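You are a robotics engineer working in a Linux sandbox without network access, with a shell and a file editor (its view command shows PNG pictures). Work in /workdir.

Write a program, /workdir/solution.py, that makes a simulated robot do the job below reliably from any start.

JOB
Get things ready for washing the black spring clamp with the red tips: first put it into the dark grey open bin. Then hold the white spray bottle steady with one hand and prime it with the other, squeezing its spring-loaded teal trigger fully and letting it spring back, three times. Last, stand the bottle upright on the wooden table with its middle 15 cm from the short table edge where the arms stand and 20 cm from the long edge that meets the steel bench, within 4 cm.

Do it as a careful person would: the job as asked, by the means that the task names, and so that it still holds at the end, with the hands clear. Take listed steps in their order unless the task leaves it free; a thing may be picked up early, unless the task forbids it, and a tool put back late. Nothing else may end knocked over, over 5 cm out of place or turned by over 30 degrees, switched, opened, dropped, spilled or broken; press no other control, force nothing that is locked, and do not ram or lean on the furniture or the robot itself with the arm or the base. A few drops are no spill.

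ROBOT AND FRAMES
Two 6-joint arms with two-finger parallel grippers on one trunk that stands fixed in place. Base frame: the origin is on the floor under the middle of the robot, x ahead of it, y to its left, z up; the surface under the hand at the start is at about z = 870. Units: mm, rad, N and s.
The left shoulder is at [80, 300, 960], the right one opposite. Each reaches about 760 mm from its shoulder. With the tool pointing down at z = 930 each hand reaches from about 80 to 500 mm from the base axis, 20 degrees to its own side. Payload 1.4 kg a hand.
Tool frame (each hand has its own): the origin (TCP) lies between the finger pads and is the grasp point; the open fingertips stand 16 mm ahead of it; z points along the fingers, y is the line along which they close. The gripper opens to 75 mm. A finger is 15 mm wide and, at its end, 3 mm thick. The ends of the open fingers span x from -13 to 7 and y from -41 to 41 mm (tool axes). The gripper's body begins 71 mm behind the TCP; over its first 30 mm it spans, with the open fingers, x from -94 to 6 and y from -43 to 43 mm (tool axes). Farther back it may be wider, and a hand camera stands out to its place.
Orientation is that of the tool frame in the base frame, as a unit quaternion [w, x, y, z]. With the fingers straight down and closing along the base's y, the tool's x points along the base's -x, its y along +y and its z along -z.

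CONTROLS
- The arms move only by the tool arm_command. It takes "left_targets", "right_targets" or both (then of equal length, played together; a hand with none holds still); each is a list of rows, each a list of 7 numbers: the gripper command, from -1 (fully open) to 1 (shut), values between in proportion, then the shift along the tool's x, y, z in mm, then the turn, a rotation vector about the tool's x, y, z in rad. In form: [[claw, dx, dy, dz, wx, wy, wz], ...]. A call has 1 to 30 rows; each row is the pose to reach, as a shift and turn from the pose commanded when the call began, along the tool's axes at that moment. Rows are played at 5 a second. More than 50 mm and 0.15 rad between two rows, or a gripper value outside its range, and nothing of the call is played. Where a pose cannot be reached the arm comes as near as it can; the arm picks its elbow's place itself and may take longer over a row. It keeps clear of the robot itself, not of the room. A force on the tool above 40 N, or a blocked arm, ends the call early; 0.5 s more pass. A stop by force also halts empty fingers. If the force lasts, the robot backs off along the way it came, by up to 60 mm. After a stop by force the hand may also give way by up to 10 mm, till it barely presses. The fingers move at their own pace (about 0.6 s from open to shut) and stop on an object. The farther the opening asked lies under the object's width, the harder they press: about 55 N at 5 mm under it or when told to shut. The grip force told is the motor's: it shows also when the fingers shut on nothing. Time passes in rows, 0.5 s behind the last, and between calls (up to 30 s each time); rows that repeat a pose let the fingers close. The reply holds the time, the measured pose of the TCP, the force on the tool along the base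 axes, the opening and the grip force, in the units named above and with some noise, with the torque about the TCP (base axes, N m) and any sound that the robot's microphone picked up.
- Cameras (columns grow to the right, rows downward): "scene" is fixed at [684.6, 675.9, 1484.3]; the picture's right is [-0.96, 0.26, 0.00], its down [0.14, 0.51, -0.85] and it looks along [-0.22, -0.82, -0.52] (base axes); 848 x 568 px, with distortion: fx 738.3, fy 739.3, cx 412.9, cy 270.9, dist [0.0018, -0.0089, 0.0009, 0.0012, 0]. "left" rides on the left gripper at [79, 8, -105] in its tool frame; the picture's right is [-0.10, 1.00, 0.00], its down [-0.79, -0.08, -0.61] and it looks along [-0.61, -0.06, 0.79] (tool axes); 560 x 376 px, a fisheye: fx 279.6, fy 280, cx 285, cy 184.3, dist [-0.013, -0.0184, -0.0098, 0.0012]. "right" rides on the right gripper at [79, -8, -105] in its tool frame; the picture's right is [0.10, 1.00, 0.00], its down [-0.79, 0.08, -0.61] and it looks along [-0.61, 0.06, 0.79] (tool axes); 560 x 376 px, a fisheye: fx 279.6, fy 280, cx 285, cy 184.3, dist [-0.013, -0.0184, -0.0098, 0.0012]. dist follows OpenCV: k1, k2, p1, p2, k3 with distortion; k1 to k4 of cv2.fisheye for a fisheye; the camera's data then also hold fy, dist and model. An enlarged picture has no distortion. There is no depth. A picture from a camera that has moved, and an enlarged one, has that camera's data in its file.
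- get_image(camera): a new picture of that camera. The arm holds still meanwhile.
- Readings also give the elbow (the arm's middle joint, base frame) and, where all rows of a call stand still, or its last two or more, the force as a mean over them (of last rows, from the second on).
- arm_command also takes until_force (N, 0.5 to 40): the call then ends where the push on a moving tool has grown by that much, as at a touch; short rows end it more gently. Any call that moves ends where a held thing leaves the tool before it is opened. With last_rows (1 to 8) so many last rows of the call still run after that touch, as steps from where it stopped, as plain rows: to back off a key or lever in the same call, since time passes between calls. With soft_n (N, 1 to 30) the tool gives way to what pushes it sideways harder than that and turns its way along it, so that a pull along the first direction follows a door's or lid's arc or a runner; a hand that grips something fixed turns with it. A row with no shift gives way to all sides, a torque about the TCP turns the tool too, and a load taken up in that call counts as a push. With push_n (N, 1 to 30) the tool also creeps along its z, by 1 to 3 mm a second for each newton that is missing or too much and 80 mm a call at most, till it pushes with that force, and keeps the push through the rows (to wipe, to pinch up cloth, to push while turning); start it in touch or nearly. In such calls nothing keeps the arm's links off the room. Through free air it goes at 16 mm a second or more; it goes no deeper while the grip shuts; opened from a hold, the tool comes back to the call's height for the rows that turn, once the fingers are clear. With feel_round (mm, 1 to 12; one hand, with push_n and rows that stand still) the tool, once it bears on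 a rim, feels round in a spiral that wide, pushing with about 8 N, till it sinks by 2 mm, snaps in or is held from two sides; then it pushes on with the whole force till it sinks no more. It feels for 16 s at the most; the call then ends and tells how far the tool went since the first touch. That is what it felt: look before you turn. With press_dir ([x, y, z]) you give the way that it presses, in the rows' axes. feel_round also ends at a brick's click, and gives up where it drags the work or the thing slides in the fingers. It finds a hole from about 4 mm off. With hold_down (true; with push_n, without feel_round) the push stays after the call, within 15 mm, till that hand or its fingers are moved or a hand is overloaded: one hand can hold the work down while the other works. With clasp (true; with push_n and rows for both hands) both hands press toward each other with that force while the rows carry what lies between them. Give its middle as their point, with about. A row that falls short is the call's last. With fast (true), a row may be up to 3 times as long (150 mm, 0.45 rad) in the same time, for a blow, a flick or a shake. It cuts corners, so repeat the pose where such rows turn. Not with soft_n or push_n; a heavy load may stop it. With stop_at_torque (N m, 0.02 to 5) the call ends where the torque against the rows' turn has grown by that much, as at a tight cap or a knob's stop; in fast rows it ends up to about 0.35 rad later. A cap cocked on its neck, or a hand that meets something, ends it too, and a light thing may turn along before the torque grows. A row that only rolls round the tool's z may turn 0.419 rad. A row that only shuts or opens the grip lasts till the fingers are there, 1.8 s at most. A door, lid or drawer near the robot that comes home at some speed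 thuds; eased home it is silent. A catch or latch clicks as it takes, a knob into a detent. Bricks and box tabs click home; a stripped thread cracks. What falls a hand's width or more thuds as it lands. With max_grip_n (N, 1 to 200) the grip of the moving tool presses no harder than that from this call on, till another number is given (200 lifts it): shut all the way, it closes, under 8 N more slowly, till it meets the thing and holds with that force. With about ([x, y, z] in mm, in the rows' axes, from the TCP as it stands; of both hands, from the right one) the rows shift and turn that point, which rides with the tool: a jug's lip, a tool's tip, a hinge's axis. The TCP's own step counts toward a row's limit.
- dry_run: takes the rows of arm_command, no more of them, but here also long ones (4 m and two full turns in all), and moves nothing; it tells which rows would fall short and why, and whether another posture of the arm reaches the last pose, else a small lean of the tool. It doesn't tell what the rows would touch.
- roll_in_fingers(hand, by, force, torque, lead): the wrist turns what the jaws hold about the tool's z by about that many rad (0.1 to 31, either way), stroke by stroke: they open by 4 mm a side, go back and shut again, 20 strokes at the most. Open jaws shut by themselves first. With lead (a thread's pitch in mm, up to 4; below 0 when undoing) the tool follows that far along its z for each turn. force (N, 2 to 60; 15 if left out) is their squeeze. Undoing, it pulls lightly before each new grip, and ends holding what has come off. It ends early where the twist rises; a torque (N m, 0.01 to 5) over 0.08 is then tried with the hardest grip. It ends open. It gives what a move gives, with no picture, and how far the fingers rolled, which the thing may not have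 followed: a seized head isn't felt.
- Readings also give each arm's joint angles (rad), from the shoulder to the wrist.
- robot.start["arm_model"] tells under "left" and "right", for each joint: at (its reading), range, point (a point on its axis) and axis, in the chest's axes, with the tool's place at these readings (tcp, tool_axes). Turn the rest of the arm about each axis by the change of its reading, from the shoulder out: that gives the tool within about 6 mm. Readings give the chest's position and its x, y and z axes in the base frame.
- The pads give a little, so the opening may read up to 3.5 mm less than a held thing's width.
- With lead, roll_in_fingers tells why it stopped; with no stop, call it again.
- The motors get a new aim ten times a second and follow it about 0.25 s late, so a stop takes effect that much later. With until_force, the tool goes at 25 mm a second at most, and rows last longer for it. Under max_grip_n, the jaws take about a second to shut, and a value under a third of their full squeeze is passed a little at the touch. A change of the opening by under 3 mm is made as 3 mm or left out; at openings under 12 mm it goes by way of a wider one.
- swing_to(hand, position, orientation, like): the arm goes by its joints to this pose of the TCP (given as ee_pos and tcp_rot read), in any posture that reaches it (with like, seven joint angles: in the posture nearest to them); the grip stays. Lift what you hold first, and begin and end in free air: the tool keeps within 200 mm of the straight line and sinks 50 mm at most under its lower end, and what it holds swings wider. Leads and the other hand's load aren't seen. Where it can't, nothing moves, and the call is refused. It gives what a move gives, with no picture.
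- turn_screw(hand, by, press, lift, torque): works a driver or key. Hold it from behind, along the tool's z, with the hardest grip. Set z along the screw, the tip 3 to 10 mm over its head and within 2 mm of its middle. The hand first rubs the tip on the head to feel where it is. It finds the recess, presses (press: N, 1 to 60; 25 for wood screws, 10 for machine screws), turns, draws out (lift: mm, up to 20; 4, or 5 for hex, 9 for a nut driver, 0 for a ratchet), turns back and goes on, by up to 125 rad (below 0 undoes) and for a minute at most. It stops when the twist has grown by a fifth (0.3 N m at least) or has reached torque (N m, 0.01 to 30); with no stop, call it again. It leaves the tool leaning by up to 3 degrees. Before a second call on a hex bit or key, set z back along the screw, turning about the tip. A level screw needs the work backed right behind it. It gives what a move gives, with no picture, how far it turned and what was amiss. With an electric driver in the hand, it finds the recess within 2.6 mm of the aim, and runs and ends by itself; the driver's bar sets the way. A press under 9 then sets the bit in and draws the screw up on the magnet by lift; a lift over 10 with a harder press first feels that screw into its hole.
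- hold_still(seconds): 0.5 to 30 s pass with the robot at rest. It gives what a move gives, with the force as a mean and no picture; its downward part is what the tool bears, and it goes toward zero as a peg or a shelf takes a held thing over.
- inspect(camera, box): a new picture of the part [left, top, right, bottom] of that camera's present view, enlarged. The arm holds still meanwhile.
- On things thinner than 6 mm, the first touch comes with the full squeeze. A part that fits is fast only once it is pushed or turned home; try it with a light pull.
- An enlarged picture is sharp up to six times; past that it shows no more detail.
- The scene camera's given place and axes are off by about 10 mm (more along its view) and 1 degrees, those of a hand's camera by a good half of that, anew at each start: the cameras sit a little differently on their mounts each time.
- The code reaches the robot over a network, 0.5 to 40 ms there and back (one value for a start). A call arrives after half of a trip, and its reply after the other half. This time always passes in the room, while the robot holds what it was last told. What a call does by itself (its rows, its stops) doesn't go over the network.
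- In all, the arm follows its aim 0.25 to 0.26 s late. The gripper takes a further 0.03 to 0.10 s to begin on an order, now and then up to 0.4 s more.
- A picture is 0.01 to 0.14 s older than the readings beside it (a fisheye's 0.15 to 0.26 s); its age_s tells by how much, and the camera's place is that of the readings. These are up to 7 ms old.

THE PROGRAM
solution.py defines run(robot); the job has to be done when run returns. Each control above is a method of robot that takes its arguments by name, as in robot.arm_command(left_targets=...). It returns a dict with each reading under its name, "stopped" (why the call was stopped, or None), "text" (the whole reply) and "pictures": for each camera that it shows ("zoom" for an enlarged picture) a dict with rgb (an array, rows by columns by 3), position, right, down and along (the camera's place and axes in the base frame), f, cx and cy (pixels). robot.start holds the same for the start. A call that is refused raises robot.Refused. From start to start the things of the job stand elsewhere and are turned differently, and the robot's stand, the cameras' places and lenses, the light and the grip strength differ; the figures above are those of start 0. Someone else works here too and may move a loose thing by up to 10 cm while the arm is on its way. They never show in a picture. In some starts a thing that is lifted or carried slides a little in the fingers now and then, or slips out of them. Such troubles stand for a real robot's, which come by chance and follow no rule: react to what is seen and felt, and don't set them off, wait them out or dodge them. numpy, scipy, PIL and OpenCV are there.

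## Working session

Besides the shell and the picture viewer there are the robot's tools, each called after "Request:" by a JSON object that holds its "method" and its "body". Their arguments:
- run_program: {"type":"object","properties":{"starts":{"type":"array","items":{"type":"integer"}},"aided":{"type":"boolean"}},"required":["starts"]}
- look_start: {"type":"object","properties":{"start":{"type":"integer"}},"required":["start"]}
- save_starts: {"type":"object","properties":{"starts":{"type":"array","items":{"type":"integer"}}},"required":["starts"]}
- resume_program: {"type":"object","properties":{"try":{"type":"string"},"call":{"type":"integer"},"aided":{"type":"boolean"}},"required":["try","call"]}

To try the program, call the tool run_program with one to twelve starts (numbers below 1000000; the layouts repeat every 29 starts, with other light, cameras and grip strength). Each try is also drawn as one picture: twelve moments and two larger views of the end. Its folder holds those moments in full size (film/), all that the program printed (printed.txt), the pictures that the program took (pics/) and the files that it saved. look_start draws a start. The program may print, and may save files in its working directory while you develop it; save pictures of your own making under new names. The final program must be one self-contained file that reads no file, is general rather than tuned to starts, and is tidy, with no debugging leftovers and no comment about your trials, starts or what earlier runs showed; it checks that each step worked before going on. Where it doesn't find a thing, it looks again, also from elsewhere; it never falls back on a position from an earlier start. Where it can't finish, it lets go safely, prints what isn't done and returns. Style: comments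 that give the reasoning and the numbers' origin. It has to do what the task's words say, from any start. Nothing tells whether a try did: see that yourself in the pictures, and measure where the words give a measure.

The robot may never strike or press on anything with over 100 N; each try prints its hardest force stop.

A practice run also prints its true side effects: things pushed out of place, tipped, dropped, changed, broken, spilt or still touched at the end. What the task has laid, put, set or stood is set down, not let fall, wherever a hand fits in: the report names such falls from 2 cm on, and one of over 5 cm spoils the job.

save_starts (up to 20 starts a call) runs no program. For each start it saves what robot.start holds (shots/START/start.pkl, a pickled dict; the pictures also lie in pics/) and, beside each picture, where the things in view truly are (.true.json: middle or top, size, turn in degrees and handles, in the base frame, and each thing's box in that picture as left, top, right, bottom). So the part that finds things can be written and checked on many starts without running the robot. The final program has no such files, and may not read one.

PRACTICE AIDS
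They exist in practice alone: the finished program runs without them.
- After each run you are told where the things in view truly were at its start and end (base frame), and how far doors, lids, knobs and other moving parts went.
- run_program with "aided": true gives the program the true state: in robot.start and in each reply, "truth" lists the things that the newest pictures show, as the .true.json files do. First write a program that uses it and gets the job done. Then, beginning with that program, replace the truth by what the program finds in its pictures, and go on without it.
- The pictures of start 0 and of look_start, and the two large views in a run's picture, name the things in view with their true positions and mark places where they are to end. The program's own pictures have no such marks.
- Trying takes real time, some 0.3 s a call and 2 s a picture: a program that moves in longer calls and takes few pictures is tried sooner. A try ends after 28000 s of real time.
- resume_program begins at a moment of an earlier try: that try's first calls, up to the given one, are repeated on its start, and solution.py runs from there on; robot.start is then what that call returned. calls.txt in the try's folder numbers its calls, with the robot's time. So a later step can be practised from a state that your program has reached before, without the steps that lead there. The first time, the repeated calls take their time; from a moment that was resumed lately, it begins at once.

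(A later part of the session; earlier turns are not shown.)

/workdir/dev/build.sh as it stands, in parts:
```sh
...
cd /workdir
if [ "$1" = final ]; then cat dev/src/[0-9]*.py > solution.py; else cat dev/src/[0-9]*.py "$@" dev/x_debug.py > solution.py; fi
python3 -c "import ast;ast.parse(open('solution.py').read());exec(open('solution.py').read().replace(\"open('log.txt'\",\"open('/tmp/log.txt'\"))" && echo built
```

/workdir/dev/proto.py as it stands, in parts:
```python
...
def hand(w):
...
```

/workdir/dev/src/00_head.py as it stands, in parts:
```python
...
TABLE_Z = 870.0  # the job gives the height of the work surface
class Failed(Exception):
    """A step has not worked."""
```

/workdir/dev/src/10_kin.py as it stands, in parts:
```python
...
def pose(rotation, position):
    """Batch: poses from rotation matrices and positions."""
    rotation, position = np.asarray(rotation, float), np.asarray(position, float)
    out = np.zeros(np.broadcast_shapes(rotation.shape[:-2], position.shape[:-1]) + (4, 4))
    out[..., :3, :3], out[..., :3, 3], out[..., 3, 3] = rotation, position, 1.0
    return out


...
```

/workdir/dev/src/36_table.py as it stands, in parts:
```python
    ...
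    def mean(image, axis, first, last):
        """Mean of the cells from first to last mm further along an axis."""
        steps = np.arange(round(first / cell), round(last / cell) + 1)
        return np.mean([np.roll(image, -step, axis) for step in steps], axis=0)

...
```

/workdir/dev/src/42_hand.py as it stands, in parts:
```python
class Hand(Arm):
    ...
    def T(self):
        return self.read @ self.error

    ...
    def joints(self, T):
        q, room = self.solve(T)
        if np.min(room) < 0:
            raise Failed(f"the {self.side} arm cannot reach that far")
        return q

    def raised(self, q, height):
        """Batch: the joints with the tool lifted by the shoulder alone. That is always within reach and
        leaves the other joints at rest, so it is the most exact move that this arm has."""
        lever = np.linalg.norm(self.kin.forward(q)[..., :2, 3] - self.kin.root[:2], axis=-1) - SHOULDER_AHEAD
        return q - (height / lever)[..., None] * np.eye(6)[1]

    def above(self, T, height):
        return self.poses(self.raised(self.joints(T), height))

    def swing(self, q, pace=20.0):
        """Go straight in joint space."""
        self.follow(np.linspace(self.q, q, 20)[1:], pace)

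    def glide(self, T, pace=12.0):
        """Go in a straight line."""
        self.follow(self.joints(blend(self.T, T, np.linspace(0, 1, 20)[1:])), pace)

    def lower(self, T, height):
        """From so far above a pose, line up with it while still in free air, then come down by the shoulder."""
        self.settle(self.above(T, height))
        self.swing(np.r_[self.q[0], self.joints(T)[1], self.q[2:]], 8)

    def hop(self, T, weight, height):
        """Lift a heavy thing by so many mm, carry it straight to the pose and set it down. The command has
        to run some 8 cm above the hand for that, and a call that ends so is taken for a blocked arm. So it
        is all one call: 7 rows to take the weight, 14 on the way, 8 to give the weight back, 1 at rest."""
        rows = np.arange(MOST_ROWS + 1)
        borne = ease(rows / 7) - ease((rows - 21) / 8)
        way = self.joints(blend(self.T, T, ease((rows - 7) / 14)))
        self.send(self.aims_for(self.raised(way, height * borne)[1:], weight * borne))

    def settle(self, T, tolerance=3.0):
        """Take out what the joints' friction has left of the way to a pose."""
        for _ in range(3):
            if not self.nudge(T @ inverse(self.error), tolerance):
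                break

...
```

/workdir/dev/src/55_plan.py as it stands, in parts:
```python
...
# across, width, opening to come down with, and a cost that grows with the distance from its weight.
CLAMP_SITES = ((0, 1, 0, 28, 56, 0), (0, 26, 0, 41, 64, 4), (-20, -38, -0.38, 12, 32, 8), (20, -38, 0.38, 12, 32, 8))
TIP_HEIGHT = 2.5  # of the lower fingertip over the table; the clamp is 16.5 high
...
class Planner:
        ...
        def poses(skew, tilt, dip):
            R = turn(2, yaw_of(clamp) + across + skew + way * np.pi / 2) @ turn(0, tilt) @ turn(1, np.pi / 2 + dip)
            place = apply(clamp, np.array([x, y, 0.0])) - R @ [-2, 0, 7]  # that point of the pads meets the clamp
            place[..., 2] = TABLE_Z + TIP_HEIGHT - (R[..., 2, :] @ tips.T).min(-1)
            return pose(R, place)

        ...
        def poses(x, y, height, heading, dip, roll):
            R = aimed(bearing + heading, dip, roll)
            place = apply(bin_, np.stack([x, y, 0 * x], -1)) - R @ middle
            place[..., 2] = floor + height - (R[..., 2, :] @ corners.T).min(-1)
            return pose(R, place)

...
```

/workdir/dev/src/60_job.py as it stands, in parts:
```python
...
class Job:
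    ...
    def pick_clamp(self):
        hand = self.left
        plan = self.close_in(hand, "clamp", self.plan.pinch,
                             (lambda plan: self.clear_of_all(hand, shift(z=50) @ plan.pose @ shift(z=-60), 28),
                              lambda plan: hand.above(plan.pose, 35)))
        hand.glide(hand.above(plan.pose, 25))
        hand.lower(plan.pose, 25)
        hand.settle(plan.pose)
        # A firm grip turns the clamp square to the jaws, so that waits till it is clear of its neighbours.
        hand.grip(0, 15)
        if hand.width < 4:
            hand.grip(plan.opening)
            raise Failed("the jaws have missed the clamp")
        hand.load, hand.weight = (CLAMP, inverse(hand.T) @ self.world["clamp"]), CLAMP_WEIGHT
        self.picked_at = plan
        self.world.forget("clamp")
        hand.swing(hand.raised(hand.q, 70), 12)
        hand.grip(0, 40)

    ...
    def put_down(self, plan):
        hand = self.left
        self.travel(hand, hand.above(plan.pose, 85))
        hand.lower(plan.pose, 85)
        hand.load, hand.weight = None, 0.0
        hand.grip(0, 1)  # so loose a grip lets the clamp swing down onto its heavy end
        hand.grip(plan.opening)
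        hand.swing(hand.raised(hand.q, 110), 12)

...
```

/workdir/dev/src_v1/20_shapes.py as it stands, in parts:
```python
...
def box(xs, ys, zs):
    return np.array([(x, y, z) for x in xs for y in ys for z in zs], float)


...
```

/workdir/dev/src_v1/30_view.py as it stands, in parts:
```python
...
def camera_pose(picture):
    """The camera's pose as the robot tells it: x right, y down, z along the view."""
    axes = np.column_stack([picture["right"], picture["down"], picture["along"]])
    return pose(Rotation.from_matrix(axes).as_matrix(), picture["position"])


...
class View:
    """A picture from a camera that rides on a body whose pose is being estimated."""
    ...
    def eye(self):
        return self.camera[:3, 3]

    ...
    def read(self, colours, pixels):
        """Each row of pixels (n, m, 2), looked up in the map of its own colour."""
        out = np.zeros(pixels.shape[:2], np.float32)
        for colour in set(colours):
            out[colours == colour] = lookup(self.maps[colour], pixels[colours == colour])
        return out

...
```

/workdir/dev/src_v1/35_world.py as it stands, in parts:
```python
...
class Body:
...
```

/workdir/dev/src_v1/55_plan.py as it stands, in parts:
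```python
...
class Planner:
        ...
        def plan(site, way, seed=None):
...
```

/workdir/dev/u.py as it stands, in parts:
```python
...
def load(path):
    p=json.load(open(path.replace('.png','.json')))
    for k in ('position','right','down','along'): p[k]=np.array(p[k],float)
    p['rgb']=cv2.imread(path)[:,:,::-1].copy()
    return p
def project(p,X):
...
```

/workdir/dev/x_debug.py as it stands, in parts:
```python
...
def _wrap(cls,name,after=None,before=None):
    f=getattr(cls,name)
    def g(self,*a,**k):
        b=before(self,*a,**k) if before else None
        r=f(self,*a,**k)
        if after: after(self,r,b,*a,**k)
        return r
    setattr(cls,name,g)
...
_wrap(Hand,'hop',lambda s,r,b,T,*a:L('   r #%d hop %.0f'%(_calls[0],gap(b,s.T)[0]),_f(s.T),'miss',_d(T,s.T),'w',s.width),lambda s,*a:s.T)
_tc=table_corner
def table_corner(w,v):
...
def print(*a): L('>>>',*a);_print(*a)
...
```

```bash
cd /workdir && cat > dev/lg.sh <<'E'
#!/bin/bash
# compact log: truth lines only when they change
awk '/truth/{k=$2 $3; if(last[k]==$0) next; last[k]=$0} /^LEAVE_BOTTLE/{next} {print}' runs/$1/log.txt | sed 's/ R \[[^]]*\]//; s/  */ /g' | cut -c1-${2:-170}
E
chmod +x dev/lg.sh; dev/lg.sh 021_start25 | sed -n '/PICK_CLAMP/,$p' | head -50; cat dev/mont.py
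```

```text
PICK_CLAMP
 pinch 13 [718 267 888|132 49 165] (2, -1) [-6. 10. 41.]
 l #10 move 196 [677 290 970|132 48 166] miss [-0.3 0.1 -6.5] [0. 0.4 0. ] F [ 2. -1. 2.] w 75.0
 l #11 grip [32] w 32.4 gf 0.1 shift [ 0. -0.1 -0.4] [ 0.1 -0.1 0.1]
 look 4 left clamp bo 70/149 bi 98/345 tu 95/257 bl 96/27 bl 93/74 cl 88/157 err [-1.3 13.2 -3.5] [-0.6 1.1 0.9] [690 288 870|80 -0 -0]
 pinch 14 [719 266 888|131 49 165] (2, -1) [-5. 10. 40.]
 l #13 move 70 [723 266 925|128 52 161] miss [1.2 0.5 2.3] [-0. -0.2 -0. ] F [-8. 1. -1.] w 32.4
 look 5 left clamp bo 77/99 bi 94/368 tu 88/230 bl 90/56 cl 89/142 err [ 0.5 15.8 -4.5] [-0.6 1.2 1.2] [691 288 870|81 -0 -0]
 pinch 14 [719 265 888|132 49 165] (2, -1) [-5. 10. 40.]
 l #15 move 19 [721 264 906|130 50 163] miss [-0.8 -0.6 -6.8] [0. 0.5 0.1] F [-5. -0. -1.] w 32.4
 l #16 move 11 [723 265 918|129 51 161] miss [0.8 0.1 4.6] [ 0.2 -0.4 -0. ] F [-3. 1. -0.] w 32.4
 l #17 move 8 [721 264 910|130 50 162] miss [-0.6 -0.5 -3.4] [ 0.1 0.3 -0. ] F [-4. -0. -0.] w 32.4
 l #18 move 11 [722 265 921|130 51 162] miss [ 0.4 -0.1 7.8] [-0.2 -0.3 0.1] F [-7. 0. -1.] w 32.4
 l #19 move 24 [722 265 897|131 50 163] miss [ 1.8 0.8 -1.1] [ 0.1 -0.5 0.4] F [-5. 1. 1.] w 32.4
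 l #20 move 7 [729 264 897|128 51 160] miss [ 9.9 -0.7 8.6] [ 0. -3.3 -0.3] F [7. 1. 3.] w 32.4
 l #21 move 2 [727 264 897|129 51 161] miss [ 8. -0.2 8.8] [-0.1 -2.5 0.1] F [ 2. -0. 2.] w 32.4
 l #22 move 0 [727 265 897|129 51 161] miss [7.9 0.1 8.5] [-0. -2.5 -0. ] F [-2. 0. 2.] w 32.4
 truth spring clamp [[696.0, 283.0, 879.0], 84.0, 0]
 l #23 grip [ 0 15] w 0.0 gf 38.3 shift [-4.7 -2.1 -5.1] [-0.4 1.5 -0.3]
 truth spring clamp [[698.0, 293.0, 879.0], 91.0, 0]
 l #24 grip [32] w 32.1 gf 0.1 shift [-3. -0.4 -2.9] [-0. 0.9 -0.1]
>>> Trouble: the jaws have missed the clamp.
RECOVER
 truth spring clamp [[698.0, 294.0, 879.0], 91.0, 0]
 l #25 move 102 [720 265 990|124 55 154] miss [ -1.7 2.8 -10. ] [0.3 1.5 0.7] F [ 5. 1. -0.] w 32.1
 look 6 scene None bo 96/411 bi 53/238 tu 96/130 bl 100/60 bl 82/24 cl 91/114 
 NEW clamp [697 308 870|92 0 -0]
 l #27 move 304 [409 299 1031|-180 16 180] miss [-1.1 -0.8 0.8] [ 0.2 -0.2 0.2] F [ 4. -0. 3.] w 32.1
 r #28 move 2 [410 -300 1029|180 15 -180] miss [ 0.5 -0. -0.6] [-0. 0. -0.1] F [-1. -1. 1.] w 0.0
 look 7 scene None bo 97/409 bi 52/227 tu 96/140 bl 100/58 bl 95/68 cl 91/113 
BIN_CLAMP
PICK_CLAMP
 pinch 15 [730 292 888|145 51 165] (2, -1) [-4. 9. 38.]
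 l #30 move 272 [684 304 976|144 51 165] miss [-0.1 -0.6 1.4] [ 0.1 -0.2 -0. ] F [-2. -0. 0.] w 32.1
 look 8 left clamp bo 78/153 bi 94/427 tu 96/278 bl 87/82 cl 89/108 err [-2.3 12.7 -3.7] [-0.6 0.9 1. ] [696 308 870|92 0 -0]
 pinch 14 [728 291 888|144 50 165] (2, -1) [-4. 9. 39.]
 l #32 move 71 [732 291 925|142 53 162] miss [ 0.9 -0.6 2.7] [-0.1 -0.3 0. ] F [-8. -0. -1.] w 32.1
 look 9 left clamp bo 51/66 bi 99/296 tu 78/238 bl 79/85 cl 69/134 err [ 0.1 16.2 -5.3] [-0.9 0.7 0.9] [697 308 870|91 0 -0]
 pinch 14 [729 292 888|145 50 166] (2, -1) [-3. 9. 39.]
 l #34 move 11 [731 291 914|144 52 164] miss [ 0.6 -0.7 1.3] [ 0.1 -0. 0.3] F [-9. 0. -1.] w 32.1
 l #35 move 17 [731 291 897|145 51 165] miss [ 1.5 -0. 6.1] [-0. -0.8 0.1] F [-2. 1. 2.] w 32.1
 l #36 move 7 [738 291 896|142 53 162] miss [ 9.7 -0.1 8.4] [ 0.1 -3.3 -0.4] F [-3. 0. 0.] w 32.1
 l #37 move 2 [736 291 896|143 52 163] miss [ 7.5 -0.2 9. ] [ 0.2 -2.3 -0.1] F [-2. 0. 2.] w 32.1
 l #38 move 2 [738 291 896|142 53 162] miss [9.7 0.1 7.8] [ 0.1 -3.1 0. ] F [8. 0. 3.] w 32.1
 truth spring clamp [[700.0, 304.0, 879.0], 93.0, 0]
 l #39 grip [ 0 15] w 0.0 gf 0.0 shift [-3.4 -2.4 -1.4] [-0.4 1.1 -0.2]
 truth spring clamp [[702.0, 313.0, 879.0], 95.0, 0]
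 l #40 grip [32] w 32.1 gf 0.0 shift [-3.8 -2.3 -3.1] [-0. 1.3 -0.3]
>>> Trouble: the jaws have missed the clamp.
RECOVER
import sys
from PIL import Image
# usage: mont.py out cols scale files...
out,cols,sc=sys.argv[1],int(sys.argv[2]),float(sys.argv[3])
ims=[Image.open(f).convert('RGB') for f in sys.argv[4:]]
ims=[i.resize((int(i.width*sc),int(i.height*sc)),Image.LANCZOS) for i in ims]
w=max(i.width for i in ims);h=max(i.height for i in ims)
M=Image.new('RGB',(w*cols,h*((len(ims)+cols-1)//cols)))
for k,i in enumerate(ims): M.paste(i,((k%cols)*w,(k//cols)*h))
M.save(out)
```

```bash
cd /workdir && ls runs/021_start25/film | head -20; python3 dev/mont.py /tmp/m.png 2 1 runs/021_start25/ov04.jpg runs/021_start25/ov05.jpg
```

```text
00_0s.png
01_17s.png
02_41s.png
03_59s.png
04_70s.png
05_92s.png
06_103s.png
07_110s.png
08_132s.png
09_148s.png
10_176s.png
11_189s.png
```

View /tmp/m.png

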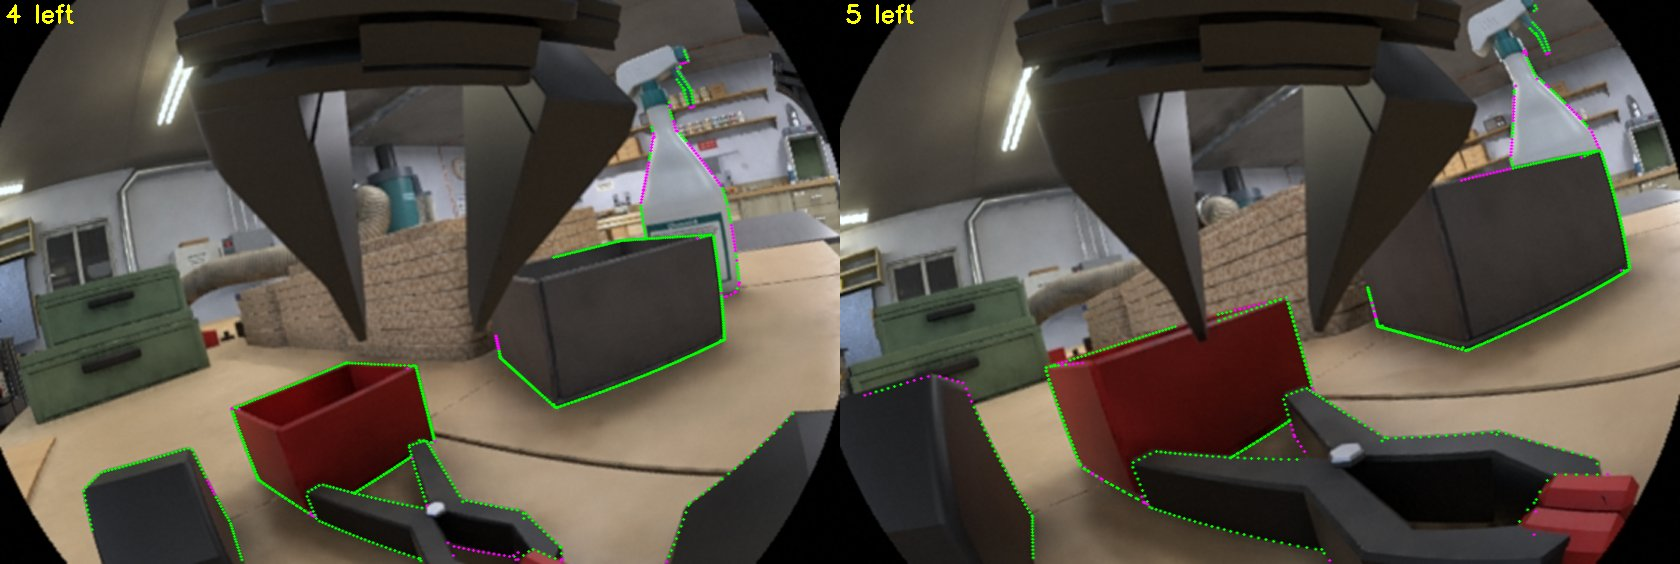

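```bash
cd /workdir && python3 - <<'E'
p='dev/src/55_plan.py';s=open(p).read()
s=s.replace('''CLAMP_SITES = ((0, 1, 0, 28, 56, 0), (0, 26, 0, 41, 64, 4), (-20, -38, -0.38, 12, 32, 8), (20, -38, 0.38, 12, 32, 8))''',
'''CLAMP_SITES = ((0, 1, 0, 50, 75, 0), (0, 26, 0, 41, 68, 4))''')
open(p,'w').write(s)
p='dev/src/42_hand.py';s=open(p).read()
a=s.index('    def lower(');b=s.index('    def hop(')
s=s[:a]+'''    def lower(self, T):
        """From above a pose, line up the other joints while still in free air, then come down by the shoulder.
        Gives how far above the pose the hand has stayed."""
        q = self.joints(T)
        self.settle(self.poses(np.r_[q[0], self.q[1], q[2:]]))
        self.swing(np.r_[self.q[0], q[1], self.q[2:]], 8)
        return self.T[2, 3] - T[2, 3]

'''+s[b:]
open(p,'w').write(s)
p='dev/src/60_job.py';s=open(p).read()
s=s.replace('''        hand.glide(hand.above(plan.pose, 25))
        hand.lower(plan.pose, 25)
        hand.settle(plan.pose)
''','''        hand.glide(hand.above(plan.pose, 28))
        high = hand.lower(plan.pose)
        if high > 3:
            hand.swing(hand.raised(hand.q, -high), 8)
        if hand.T[2, 3] - plan.pose[2, 3] > 7:
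            raise Failed("the fingers have come down on something")
''')
s=s.replace("hand.lower(plan.pose, 85)","hand.lower(plan.pose)")
open(p,'w').write(s)
p='dev/x_debug.py';s=open(p).read()
s=s.replace("_tc=table_corner","""_jl=open('joints.txt','w')
def _jlog(s,r,b,path,*a,**k):
    P=np.vstack([b,path]);d=P[-1]-P[int(len(P)*.8)];print_=_jl.write
    _jl.write(' '.join('%.3f'%v for v in np.r_[s.side=='left',s.weight,s.T[2,3],np.degrees(np.r_[P[-1]-P[0],d,s.q-P[-1],s.aim-s.q,P[-1]])])+'\\n');_jl.flush()
_wrap(Arm,'follow',_jlog,lambda s,*a,**k:s.q)
_tc=table_corner""")
open(p,'w').write(s)
E
sed -i "s#open('log.txt'\\\\\",\\\\\"open('/tmp/log.txt'\\\\\")#&.replace(\\\\\"open('joints.txt'\\\\\",\\\\\"open('/tmp/joints.txt'\\\\\")#" dev/build.sh; cat dev/build.sh; dev/build.sh; ls
```

```text
#!/bin/bash
# build.sh [extra files...]: solution.py = sources + extras + debug wrapper; "final" = sources only
cd /workdir
if [ "$1" = final ]; then cat dev/src/[0-9]*.py > solution.py; else cat dev/src/[0-9]*.py "$@" dev/x_debug.py > solution.py; fi
python3 -c "import ast;ast.parse(open('solution.py').read());exec(open('solution.py').read().replace(\"open('log.txt'\",\"open('/tmp/log.txt'\").replace(\"open('joints.txt'\",\"open('/tmp/joints.txt'\"))" && echo built
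built
dev
pics
runs
shots
solution.py
start0
```

Request:
{"method": "run_program", "body": {"starts": [25], "aided": true}}

```text
start 25: the program ran to its end; ended at 205 s after 88 calls; force stops 0; side effects: none; picture: runs/022_start25/film.png
truly, at the start (base frame, mm): spring clamp middle [691.0, 274.0, 879.0], turned 80.0 degrees; parts bin middle [723.0, 48.0, 910.0], turned 52.0 degrees; spray bottle middle [668.0, -120.0, 1005.0], turned 0.0 degrees; spray bottle trigger middle [631.0, -120.0, 1095.0], turned to -0.0 degrees (shut 0.0, open 20.0); work table middle [2000.0, 140.0, 435.0], turned 0.0 degrees; hold-down block middle [560.0, 279.0, 900.0], turned 10.0 degrees; routing jig middle [570.0, 555.0, 895.0], turned -2.0 degrees; hold-down block middle [750.0, 364.0, 900.0], turned 170.0 degrees; parts tub middle [795.0, 254.0, 895.0], turned 3.0 degrees; wood screw middle [812.0, -235.0, 873.0], turned 30.0 degrees; hex nut middle [820.0, -270.0, 874.0], turned 20.0 degrees; hex nut middle [817.0, -200.0, 874.0], turned 0.0 degrees
truly, at the end (base frame, mm): spring clamp middle [725.0, 49.0, 883.0], turned 49.0 degrees; parts bin middle [724.0, 47.0, 910.0], turned 52.0 degrees; spray bottle middle [579.0, -203.0, 1005.0], turned 1.0 degrees; spray bottle trigger middle [543.0, -204.0, 1095.0], turned to -0.0 degrees (shut 0.0, open 20.0); work table middle [2000.0, 140.0, 435.0], turned 0.0 degrees; hold-down block middle [560.0, 279.0, 900.0], turned 10.0 degrees; routing jig middle [570.0, 555.0, 895.0], turned -2.0 degrees; hold-down block middle [750.0, 364.0, 900.0], turned 170.0 degrees; parts tub middle [799.0, 253.0, 895.0], turned 1.0 degrees; hex key middle [819.0, -336.0, 872.0], turned 0.0 degrees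; wood screw middle [812.0, -235.0, 873.0], turned 30.0 degrees; hex nut middle [820.0, -270.0, 874.0], turned 20.0 degrees
truly, parts that move: spray bottle trigger turns from 0 (shut) to 20 (open) degrees: -0 at the start, -0 to 20 on the way, -0 at the end
Trouble: the bin is not where it was.
Trouble: the bin is not where it was.
Done: the clamp is in the bin, and the bottle is primed and stands in its place.
```

```bash
cd /workdir; dev/lg.sh 022_start25 150 | sed -n '/PICK_CLAMP/,$p' | grep -v "^ l #[0-9]* move [0-9][0-9][0-9]"
```

```text
PICK_CLAMP
 pinch 6 [683 292 887|155 46 -176] (0, -1) [-18. -3. 44.]
 look 4 left clamp bo 79/200 bi 91/340 tu 94/231 bl 100/33 bl 99/138 cl 96/196 err [-2.5 12.3 -2.5] [-0.6 0.9 1. ] [690 288 870|80 -0 -0]
 pinch 7 [684 291 887|154 46 -176] (0, -1) [-19. -3. 44.]
 l #12 move 75 [687 291 925|153 49 -179] miss [ 0.1 -0.4 2.5] [-0. -0.1 0.3] F [-8. -0. -2.] w 75.0
 look 5 left clamp bo 77/168 bi 98/289 tu 81/199 bl 57/28 bl 72/135 cl 97/177 err [-1.4 15.3 -3.5] [-0.5 0.9 1.1] [690 287 870|80 -0 -0]
 pinch 7 [684 291 887|154 46 -176] (0, -1) [-19. -3. 44.]
 l #14 move 12 [686 290 912|153 48 -178] miss [ 0.1 -0.9 -3.1] [-0.1 0.3 0.2] F [-8. -1. 0.] w 75.0
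 l #15 move 25 [683 289 887|154 46 -176] miss [-0.6 -1.1 -1.2] [-0.1 -0.1 -0.1] F [-5. -0. 0.] w 75.0
 truth spring clamp [[694.0, 268.0, 879.0], 70.0, 0]
 l #16 grip [ 0 15] w 50.1 gf 14.4 shift [ 1.9 -0.3 -0.9] [-0.4 -0.2 -0.1]
 truth spring clamp [[695.0, 269.0, 942.0], 70.0, 5]
 l #17 move 64 [686 289 950|152 51 -180] miss [-4.1 -0.1 -5.7] [0.2 1.3 0.2] F [ 5. 1. -2.] w 49.8
 truth spring clamp [[695.0, 269.0, 945.0], 69.0, 5]
 l #18 grip [ 0 40] w 49.2 gf 36.4 shift [ 0. -0.4 2.3] [-0. -0.3 -0.1]
LAY_CLAMP
 load 6 0.79 [ 4.4 -4.3 1.5] [-1.5 -0.6 -9.1] w 49.2 [696 283 939|71 -0 -6]
 release 4 fall 56 [719 74 939|143 66 -174] [ 7. -1. 35.] [-23. 24. -2.]
 truth spring clamp [[720.0, 54.0, 1065.0], 56.0, 30]
 load 7 0.71 [ 1.9 2.8 -1.1] [1.6 0.6 3.5] w 49.2 [729 66 1057|60 0 -30]
 look 8 left bin bo 79/388 err [ 3.8 11.1 -4.6] [-0.5 1.7 0.4] [723 61 870|52 -0 -0]
>>> Trouble: the bin is not where it was.
RECOVER
 look 9 scene None bo 97/402 bi 51/219 tu 97/67 bl 100/60 
 truth spring clamp [[418.0, 287.0, 1018.0], 95.0, 30]
 r #26 move 4 [411 -301 1033|180 16 180] miss [ 0.8 -0.7 2.8] [ 0.4 -0.7 -0.3] F [ 1. 0. -1.] w 0.0
 look 10 scene None bo 96/404 bi 55/236 tu 98/154 bl 100/55 bl 95/80 
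BIN_CLAMP
LAY_CLAMP
 load 11 0.83 [0.2 0.9 2.3] [ 0.7 -1.3 0.5] w 49.2 [409 304 1017|100 -9 28]
 release 3 fall 57 [719 67 940|141 68 -174] [ 7. -3. 35.] [-25. 22. -2.]
 truth spring clamp [[720.0, 49.0, 1065.0], 54.0, 32]
 load 12 0.69 [ 1. -1.1 -1.2] [1.5 0.5 0.3] w 49.2 [729 60 1059|59 -1 -32]
 look 13 left bin bo 66/375 err [ 2.3 10.1 -1.8] [0.1 1.6 0.7] [723 59 870|52 -0 -0]
>>> Trouble: the bin is not where it was.
RECOVER
 look 14 scene None bo 97/407 bi 56/236 tu 89/64 bl 100/55 
 truth spring clamp [[417.0, 288.0, 1015.0], 95.0, 29]
 r #36 move 4 [409 -300 1029|-180 15 180] miss [-0.9 -0.3 -0.6] [0. 0.1 0.2] F [-1. -1. 2.] w 0.0
 look 15 scene None bo 97/411 bi 54/229 tu 99/155 bl 100/58 bl 96/81 
BIN_CLAMP
LAY_CLAMP
 load 16 0.84 [0.5 0.5 1.9] [-0.6 -1.7 1. ] w 49.2 [410 303 1016|100 -10 28]
 release 3 fall 58 [722 72 940|140 67 -178] [13. -2. 35.] [-22. 23. -1.]
 truth spring clamp [[725.0, 58.0, 1058.0], 56.0, 32]
 load 17 0.76 [ 1.1 -1.9 -1.5] [ 1.5 0.5 -0.3] w 49.2 [732 67 1055|61 -1 -31]
 look 18 left bin bo 81/382 bi 89/47 err [ 1.7 11.5 -3.7] [-0.2 1.8 0.8] [723 59 870|52 -0 -0]
 release 3 fall 57 [719 70 942|140 68 -176] [ 9. -2. 36.] [-24. 22. -2.]
 truth spring clamp [[724.0, 52.0, 1038.0], 54.0, 30]
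 l #43 move 21 [717 71 1040|125 75 168] miss [1.3 0.6 9.4] [-0.2 -1.4 0.1] F [-6. 2. -1.] w 48.9
 load 19 0.69 [-0.8 2.4 -0.5] [1.7 0.2 0.9] w 48.9 [731 66 1031|61 -2 -29]
 look 20 left bin bo 76/344 bi 96/102 err [ 1.4 9.8 -5.9] [-1. 1.7 0.7] [721 57 870|53 -0 -0]
 release 3 fall 58 [717 65 943|141 69 -176] [ 7. -2. 37.] [-23. 21. -2.]
PUT_DOWN
 truth spring clamp [[725.0, 49.0, 1030.0], 54.0, 30]
 l #46 move 8 [716 65 1031|128 76 171] miss [ 1.9 -0.4 4.6] [-0.4 -1.2 -0.1] F [ 1. 0. -2.] w 48.9
 truth spring clamp [[723.0, 49.0, 1028.0], 54.0, 29]
 l #47 move 3 [714 66 1029|130 75 173] miss [ 0.2 -0. 2. ] [-0. -0.2 -0.1] F [-3. 2. -3.] w 48.9
 truth spring clamp [[726.0, 47.0, 946.0], 54.0, 23]
 l #48 move 81 [717 63 949|141 69 -176] miss [-0.5 -1.9 4.1] [-0. -0.2 -0.1] F [-8. 2. -1.] w 48.9
 truth spring clamp [[726.0, 46.0, 946.0], 54.0, 23]
 l #49 grip [0 1] w 49.8 gf 5.1 shift [ 0. -0.2 0. ] [0. 0. 0.]
 truth spring clamp [[725.0, 49.0, 883.0], 49.0, 0]
 l #50 grip [61.] w 60.6 gf 0.0 shift [-0.2 0.5 -0.4] [0.1 0.1 0.2]
CLAMP_IS_IN_BIN
 look 21 scene None bo 96/396 bi 54/199 tu 100/48 bl 100/56 
 red True
PRIME_BOTTLE
TAKE_BOTTLE
 head 3 [664 -111 1121|-180 74 180] [0. 0.27 0. ]
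 r #54 move 273 [566 -112 1150|179 75 179] miss [-1.9 -1.1 2.5] [ 0.3 -0.2 -0. ] F [5. 1. 2.] w 0.0
 r #55 grip [75.] w 74.7 gf 0.0 shift [ 0.3 -0.5 -0.3] [-0.1 0. -0.1]
 look 22 right bottle bo 68/202 bi? 74/23 tu? 87/23 err [-5.3 7. 3.3] [-0.3 -1.4 2.5] [669 -112 870|-180 -0 -0]
 head 3 [663 -112 1121|-180 74 180] [0. 0.28 0. ]
 r #57 move 65 [623 -114 1130|-179 74 -180] miss [-2. -1.8 -1.9] [-0.1 0.4 0.1] F [-4. -2. -3.] w 74.7
 look 23 right bottle bo 77/217 bi 96/52 tu? 80/15 err [-4.3 6.9 4. ] [-0.2 -1.2 2.7] [668 -114 870|-179 -0 -0]
 head 3 [662 -114 1121|-179 73 180] [-0. 0.29 0. ]
 r #59 move 39 [661 -115 1121|-180 73 180] miss [-0.4 -0.9 -0. ] [ 0. -0.3 -0.1] F [-6. -3. -3.] w 74.7
 r #60 grip [ 0 10] w 24.0 gf 10.2 shift [0.5 0.2 0.1] [-0.2 0.4 0.3]
 r #61 grip [ 0 200] w 24.0 gf 49.1 shift [0. 0. 0.] [0. 0. 0.]
 spot 2 [600 -116 870|-176 0 0]
CARRY_BOTTLE
TAKE_BOTTLE
 truth spray bottle [[592.0, -126.0, 1006.0], 3.0, 1]
 r #62 hop 74 [588 -118 1121|-173 72 -177] miss [-6.2 -0.2 0.4] [-0.7 1. 0.5] w 24.0
 look 24 right bottle bi? 0/97 tu 100/42 bo 64/121 err [-3.4 4.8 3. ] [-0.2 -1.3 2.5] [594 -119 870|-176 0 -0]
 squeeze 0 [578 -114 1068|-86 78 0] [-0.21]
TAKE_BOTTLE
 squeeze 0 [578 -114 1068|-86 78 0] [-0.21]
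 l #66 grip [75.] w 74.7 gf 0.1 shift [-0.4 0.3 1. ] [-0.2 -0.3 -0.1]
 look 25 left bottle bo 84/161 err [-0.1 5. -1.7] [ 1. 0.6 -0.2] [595 -119 870|-177 0 0]
 squeeze 0 [579 -114 1068|-87 78 0] [-0.21]
 l #68 move 34 [577 -85 1062|-90 78 -3] miss [-1. -0.8 0.2] [ 0.3 0.7 -0.3] F [-7. 3. -0.] w 74.7
 look 26 left bottle bo 74/145 err [ 0. 5.5 -2.4] [1.5 0.7 0. ] [595 -120 870|-178 0 0]
 squeeze 0 [579 -114 1068|-88 78 0] [-0.21]
 l #70 move 30 [579 -115 1068|-87 78 0] miss [-0.3 -0.2 0.1] [-0. -0. 0.2] F [-14. 6. 1.] w 74.7
 TEXT heard: click {'heard': 'click'}
 truth spray bottle [[592.0, -124.0, 1006.0], 4.0, 2]
 l #71 grip [ 0 45] w 48.0 gf 49.3 shift [ 6.5 1.3 -0.5] [-0.4 -1.6 1.5]
 truth spray bottle [[595.0, -125.0, 1005.0], 3.0, 1]
 l #72 grip [75.] w 75.0 gf 0.1 shift [-5.8 -3. -1. ] [ 0.4 1. -1.4]
 TEXT heard: click {'heard': 'click'}
 truth spray bottle [[594.0, -122.0, 1006.0], 4.0, 1]
 l #73 grip [ 0 45] w 47.4 gf 47.0 shift [ 7.8 2.3 -0.8] [-0.5 -1. 2.2]
 truth spray bottle [[596.0, -123.0, 1005.0], 3.0, 1]
 l #74 grip [75.] w 75.0 gf 0.1 shift [-6.7 -2.4 -0.7] [ 0.4 1.1 -1.9]
 l #75 move 4 [580 -114 1067|-88 77 -1] miss [ 0.8 0.8 -0.5] [0. 0.2 0.2] F [-2. 0. 1.] w 75.0
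 TEXT heard: click {'heard': 'click'}
 truth spray bottle [[595.0, -118.0, 1005.0], 4.0, 1]
 l #76 grip [ 0 45] w 48.3 gf 49.4 shift [ 7.5 2.4 -1.1] [-0.5 -1. 1.6]
 truth spray bottle [[596.0, -119.0, 1005.0], 4.0, 1]
 l #77 grip [75.] w 75.0 gf 0.3 shift [-5.9 -1.3 0.6] [ 0.2 0.7 -1.4]
 l #78 grip [75.] w 75.0 gf 0.1 shift [0. 0. 0.1] [0. 0. 0.]
 l #79 move 90 [578 -25 1045|-88 77 -1] miss [ 0.1 -0.2 -1.5] [-0.2 0.3 -0.1] F [ 6. -1. -1.] w 75.0
STAND_BOTTLE
 truth spray bottle [[597.0, -119.0, 1005.0], 4.0, 1]
TAKE_BOTTLE
 last 0 [595 -194 870|-180 0 0]
CARRY_BOTTLE
TAKE_BOTTLE
 truth spray bottle [[585.0, -200.0, 1006.0], 1.0, 2]
 r #82 hop 76 [585 -195 1120|-174 71 -176] miss [-5.5 -2.2 -0.6] [-0.3 0.7 0.3] w 24.0
 look 27 right bottle bi? 3/71 tu? 88/16 bo 93/136 err [-3.7 4.2 2.9] [-0. -1.1 1.7] [589 -196 870|-179 0 0]
 truth spray bottle [[579.0, -203.0, 1005.0], 1.0, 0]
 r #84 grip [75.] w 74.7 gf 0.1 shift [-0.4 1. 0.7] [0. 0. 0.2]
 r #85 move 92 [498 -198 1154|-177 72 -178] miss [-0.2 -0.8 4.5] [ 0.4 -0.7 0. ] F [ 4. -0. 1.] w 74.7
 look 28 right bottle bi? 12/85 tu 93/29 bo 88/198 err [-0.8 6. 4.7] [-0. -1.1 2.3] [585 -195 870|-178 0 -0]
 r #87 move 189 [410 -301 1029|-180 15 180] miss [-0.1 -1. -0.9] [0.1 0.4 0.1] F [-4. 1. -2.] w 74.7
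SEEK
 look 29 scene bottle bi 62/295 tu 97/154 bl 100/56 bl 93/81 bo 95/236 [582 -195 870|-178 -0 -0]
>>> Done: the clamp is in the bin, and the bottle is primed and stands in its place.
cpu 34
```

```bash
cd /workdir
python3 dev/mont.py /tmp/m.png 2 0.9 runs/022_start25/ov01.jpg runs/022_start25/ov08.jpg runs/022_start25/ov24.jpg runs/022_start25/ov26.jpg
```

```text
(no output)
```

View /tmp/m.png

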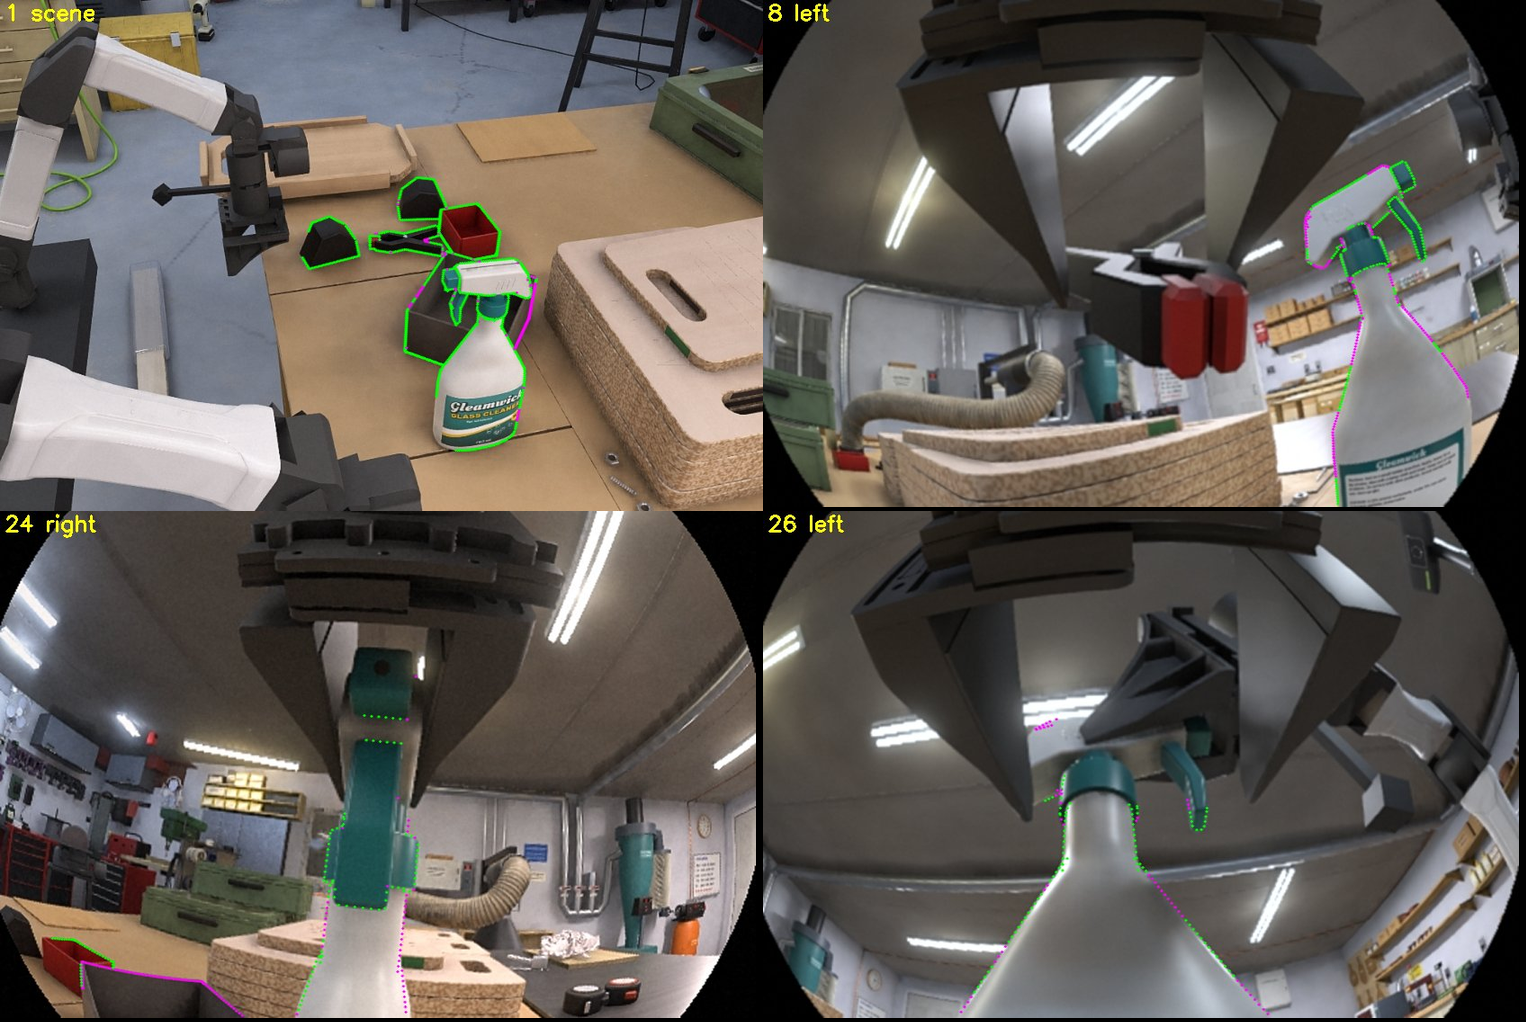

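```bash
cd /workdir && ls runs/022_start25/pics | head -8; cat dev/u.py | head -30; python3 - <<'E'
exec(open('dev/lib.py').read())
import os
for f in sorted(glob.glob('runs/022_start25/pics/*.png')):
    j=f[:-4]+'.json'
    if not os.path.exists(j): print(f,'nojson');continue
    p=json.load(open(j));p['rgb']=np.array(Image.open(f).convert('RGB'))
    v=View(p,Body(camera_pose(p)),np.eye(4))
    r,g,b=np.moveaxis(v.rgb,-1,0);warmth,redness=(r-b)/(r+b+10),(r-g)/(r+g+10)
    px,seen=v.project(box(np.arange(480,900,8),np.arange(-400,500,8),[TABLE_Z]));R,C=px[seen,1].astype(int),px[seen,0].astype(int)
    w=((warmth>.1)&(redness>0)&(redness<.24)&(r>60))[R,C]
    print(f[-16:],seen.sum(),w.sum(),np.median(v.rgb[R[w],C[w]],0).round() if w.sum() else '',v.rgb.mean().round())
E
```

```text
000_left.json
000_left.png
000_right.json
000_right.png
000_scene.json
000_scene.png
001_scene.json
001_scene.png
import numpy as np, json, cv2, pickle
from scipy.spatial.transform import Rotation as Rot
np.set_printoptions(precision=2,suppress=True,linewidth=160)
def load(path):
    p=json.load(open(path.replace('.png','.json')))
    for k in ('position','right','down','along'): p[k]=np.array(p[k],float)
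    p['rgb']=cv2.imread(path)[:,:,::-1].copy()
    return p
def project(p,X):
    X=np.asarray(X,float)
    R=np.array([p['right'],p['down'],p['along']])
    c=(X-p['position'])@R.T
    fx=p['f'];fy=p.get('fy',fx)
    if p.get('model')=='fisheye':
        r=np.hypot(c[...,0],c[...,1]);th=np.arctan2(r,c[...,2]);k=p['dist']
        t2=th*th;td=th*(1+t2*(k[0]+t2*(k[1]+t2*(k[2]+t2*k[3]))))
        s=td/np.maximum(r,1e-9);x=c[...,0]*s;y=c[...,1]*s
    else:
        x=c[...,0]/c[...,2];y=c[...,1]/c[...,2]
        if 'dist' in p:
            k1,k2,p1,p2,k3=p['dist'];r2=x*x+y*y;s=1+r2*(k1+r2*(k2+r2*k3))
            x,y=x*s+2*p1*x*y+p2*(r2+2*x*x),y*s+p1*(r2+2*y*y)+2*p2*x*y
    return np.stack([fx*x+p['cx'],fy*y+p['cy']],-1)
def rectify(p,o,ex,ey,xr,yr,s=4,grid=10):
    xs=np.arange(xr[0],xr[1],1/s);ys=np.arange(yr[1],yr[0],-1/s)
    X=np.asarray(o,float)+xs[None,:,None]*np.asarray(ex,float)+ys[:,None,None]*np.asarray(ey,float)
    uv=project(p,X).astype(np.float32)
    im=cv2.remap(p['rgb'],uv[...,0],uv[...,1],cv2.INTER_LINEAR)
    im=(255*(im/255.)**0.7).astype(np.uint8)
    if grid:Traceback (most recent call last):
  File "<stdin>", line 6, in <module>
NameError: name 'Image' is not defined
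```

```bash
cd /workdir && python3 - <<'E'
exec(open('dev/lib.py').read())
for f in sorted(glob.glob('runs/022_start25/pics/*.png'),key=lambda f:(f.split('_')[-1],f)):
    p=load(f)
    v=View(p,Body(camera_pose(p)),np.eye(4))
    r,g,b=np.moveaxis(v.rgb,-1,0);warmth,redness=(r-b)/(r+b+10),(r-g)/(r+g+10)
    px,seen=v.project(box(np.arange(480,900,8),np.arange(-400,500,8),[TABLE_Z]));R,C=px[seen,1].astype(int),px[seen,0].astype(int)
    w=((warmth>.1)&(redness>0)&(redness<.24)&(r>60))[R,C]
    print(f.split('/')[-1],seen.sum(),w.sum(),np.median(v.rgb[R[w],C[w]],0).round() if w.sum() else '',v.rgb.mean().round(),end=' | ')
E
```

```text
000_left.png 4640 954 [153. 134. 112.] 84.0 | 012_left.png 5670 3238 [170. 148. 118.] 101.0 | 015_left.png 4551 1818 [173. 151. 123.] 92.0 | 017_left.png 4052 1187 [147. 125. 103.] 79.0 | 026_left.png 3876 1011 [152. 130. 107.] 85.0 | 029_left.png 683 96 [139. 115.  91.] 92.0 | 030_left.png 683 92 [140. 115.  91.] 93.0 | 037_left.png 5789 2633 [180. 156. 124.] 104.0 | 041_left.png 613 70 [167. 147. 127.] 92.0 | 042_left.png 613 69 [161. 140. 120.] 89.0 | 049_left.png 5781 2601 [189. 165. 131.] 109.0 | 053_left.png 734 100 [159. 130. 103.] 100.0 | 054_left.png 734 101 [145. 120.  94.] 91.0 | 056_left.png 1011 8 [201. 181. 162.] 91.0 | 057_left.png 1013 8 [176. 158. 141.] 79.0 | 087_left.png 0 0  80.0 | 089_left.png 0 0  79.0 | 000_right.png 3882 937 [150. 123.  96.] 88.0 | 008_right.png 5900 3524 [156. 125.  94.] 98.0 | 073_right.png 7 2 [74. 58. 54.] 82.0 | 075_right.png 16 0  88.0 | 082_right.png 311 59 [63. 55. 51.] 87.0 | 106_right.png 318 95 [75. 62. 54.] 80.0 | 110_right.png 443 52 [83. 67. 59.] 82.0 | 000_scene.png 4817 3258 [147. 120.  92.] 121.0 | 001_scene.png 4817 3258 [147. 120.  92.] 121.0 | 031_scene.png 4817 2869 [141. 114.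  87.] 111.0 | 036_scene.png 4817 3155 [146. 119.  91.] 113.0 | 043_scene.png 4817 2873 [141. 114.  87.] 111.0 | 048_scene.png 4817 3167 [147. 119.  92.] 113.0 | 067_scene.png 4817 2926 [144. 116.  90.] 112.0 | 112_scene.png 4817 3178 [147. 119.  92.] 113.0 | 
```

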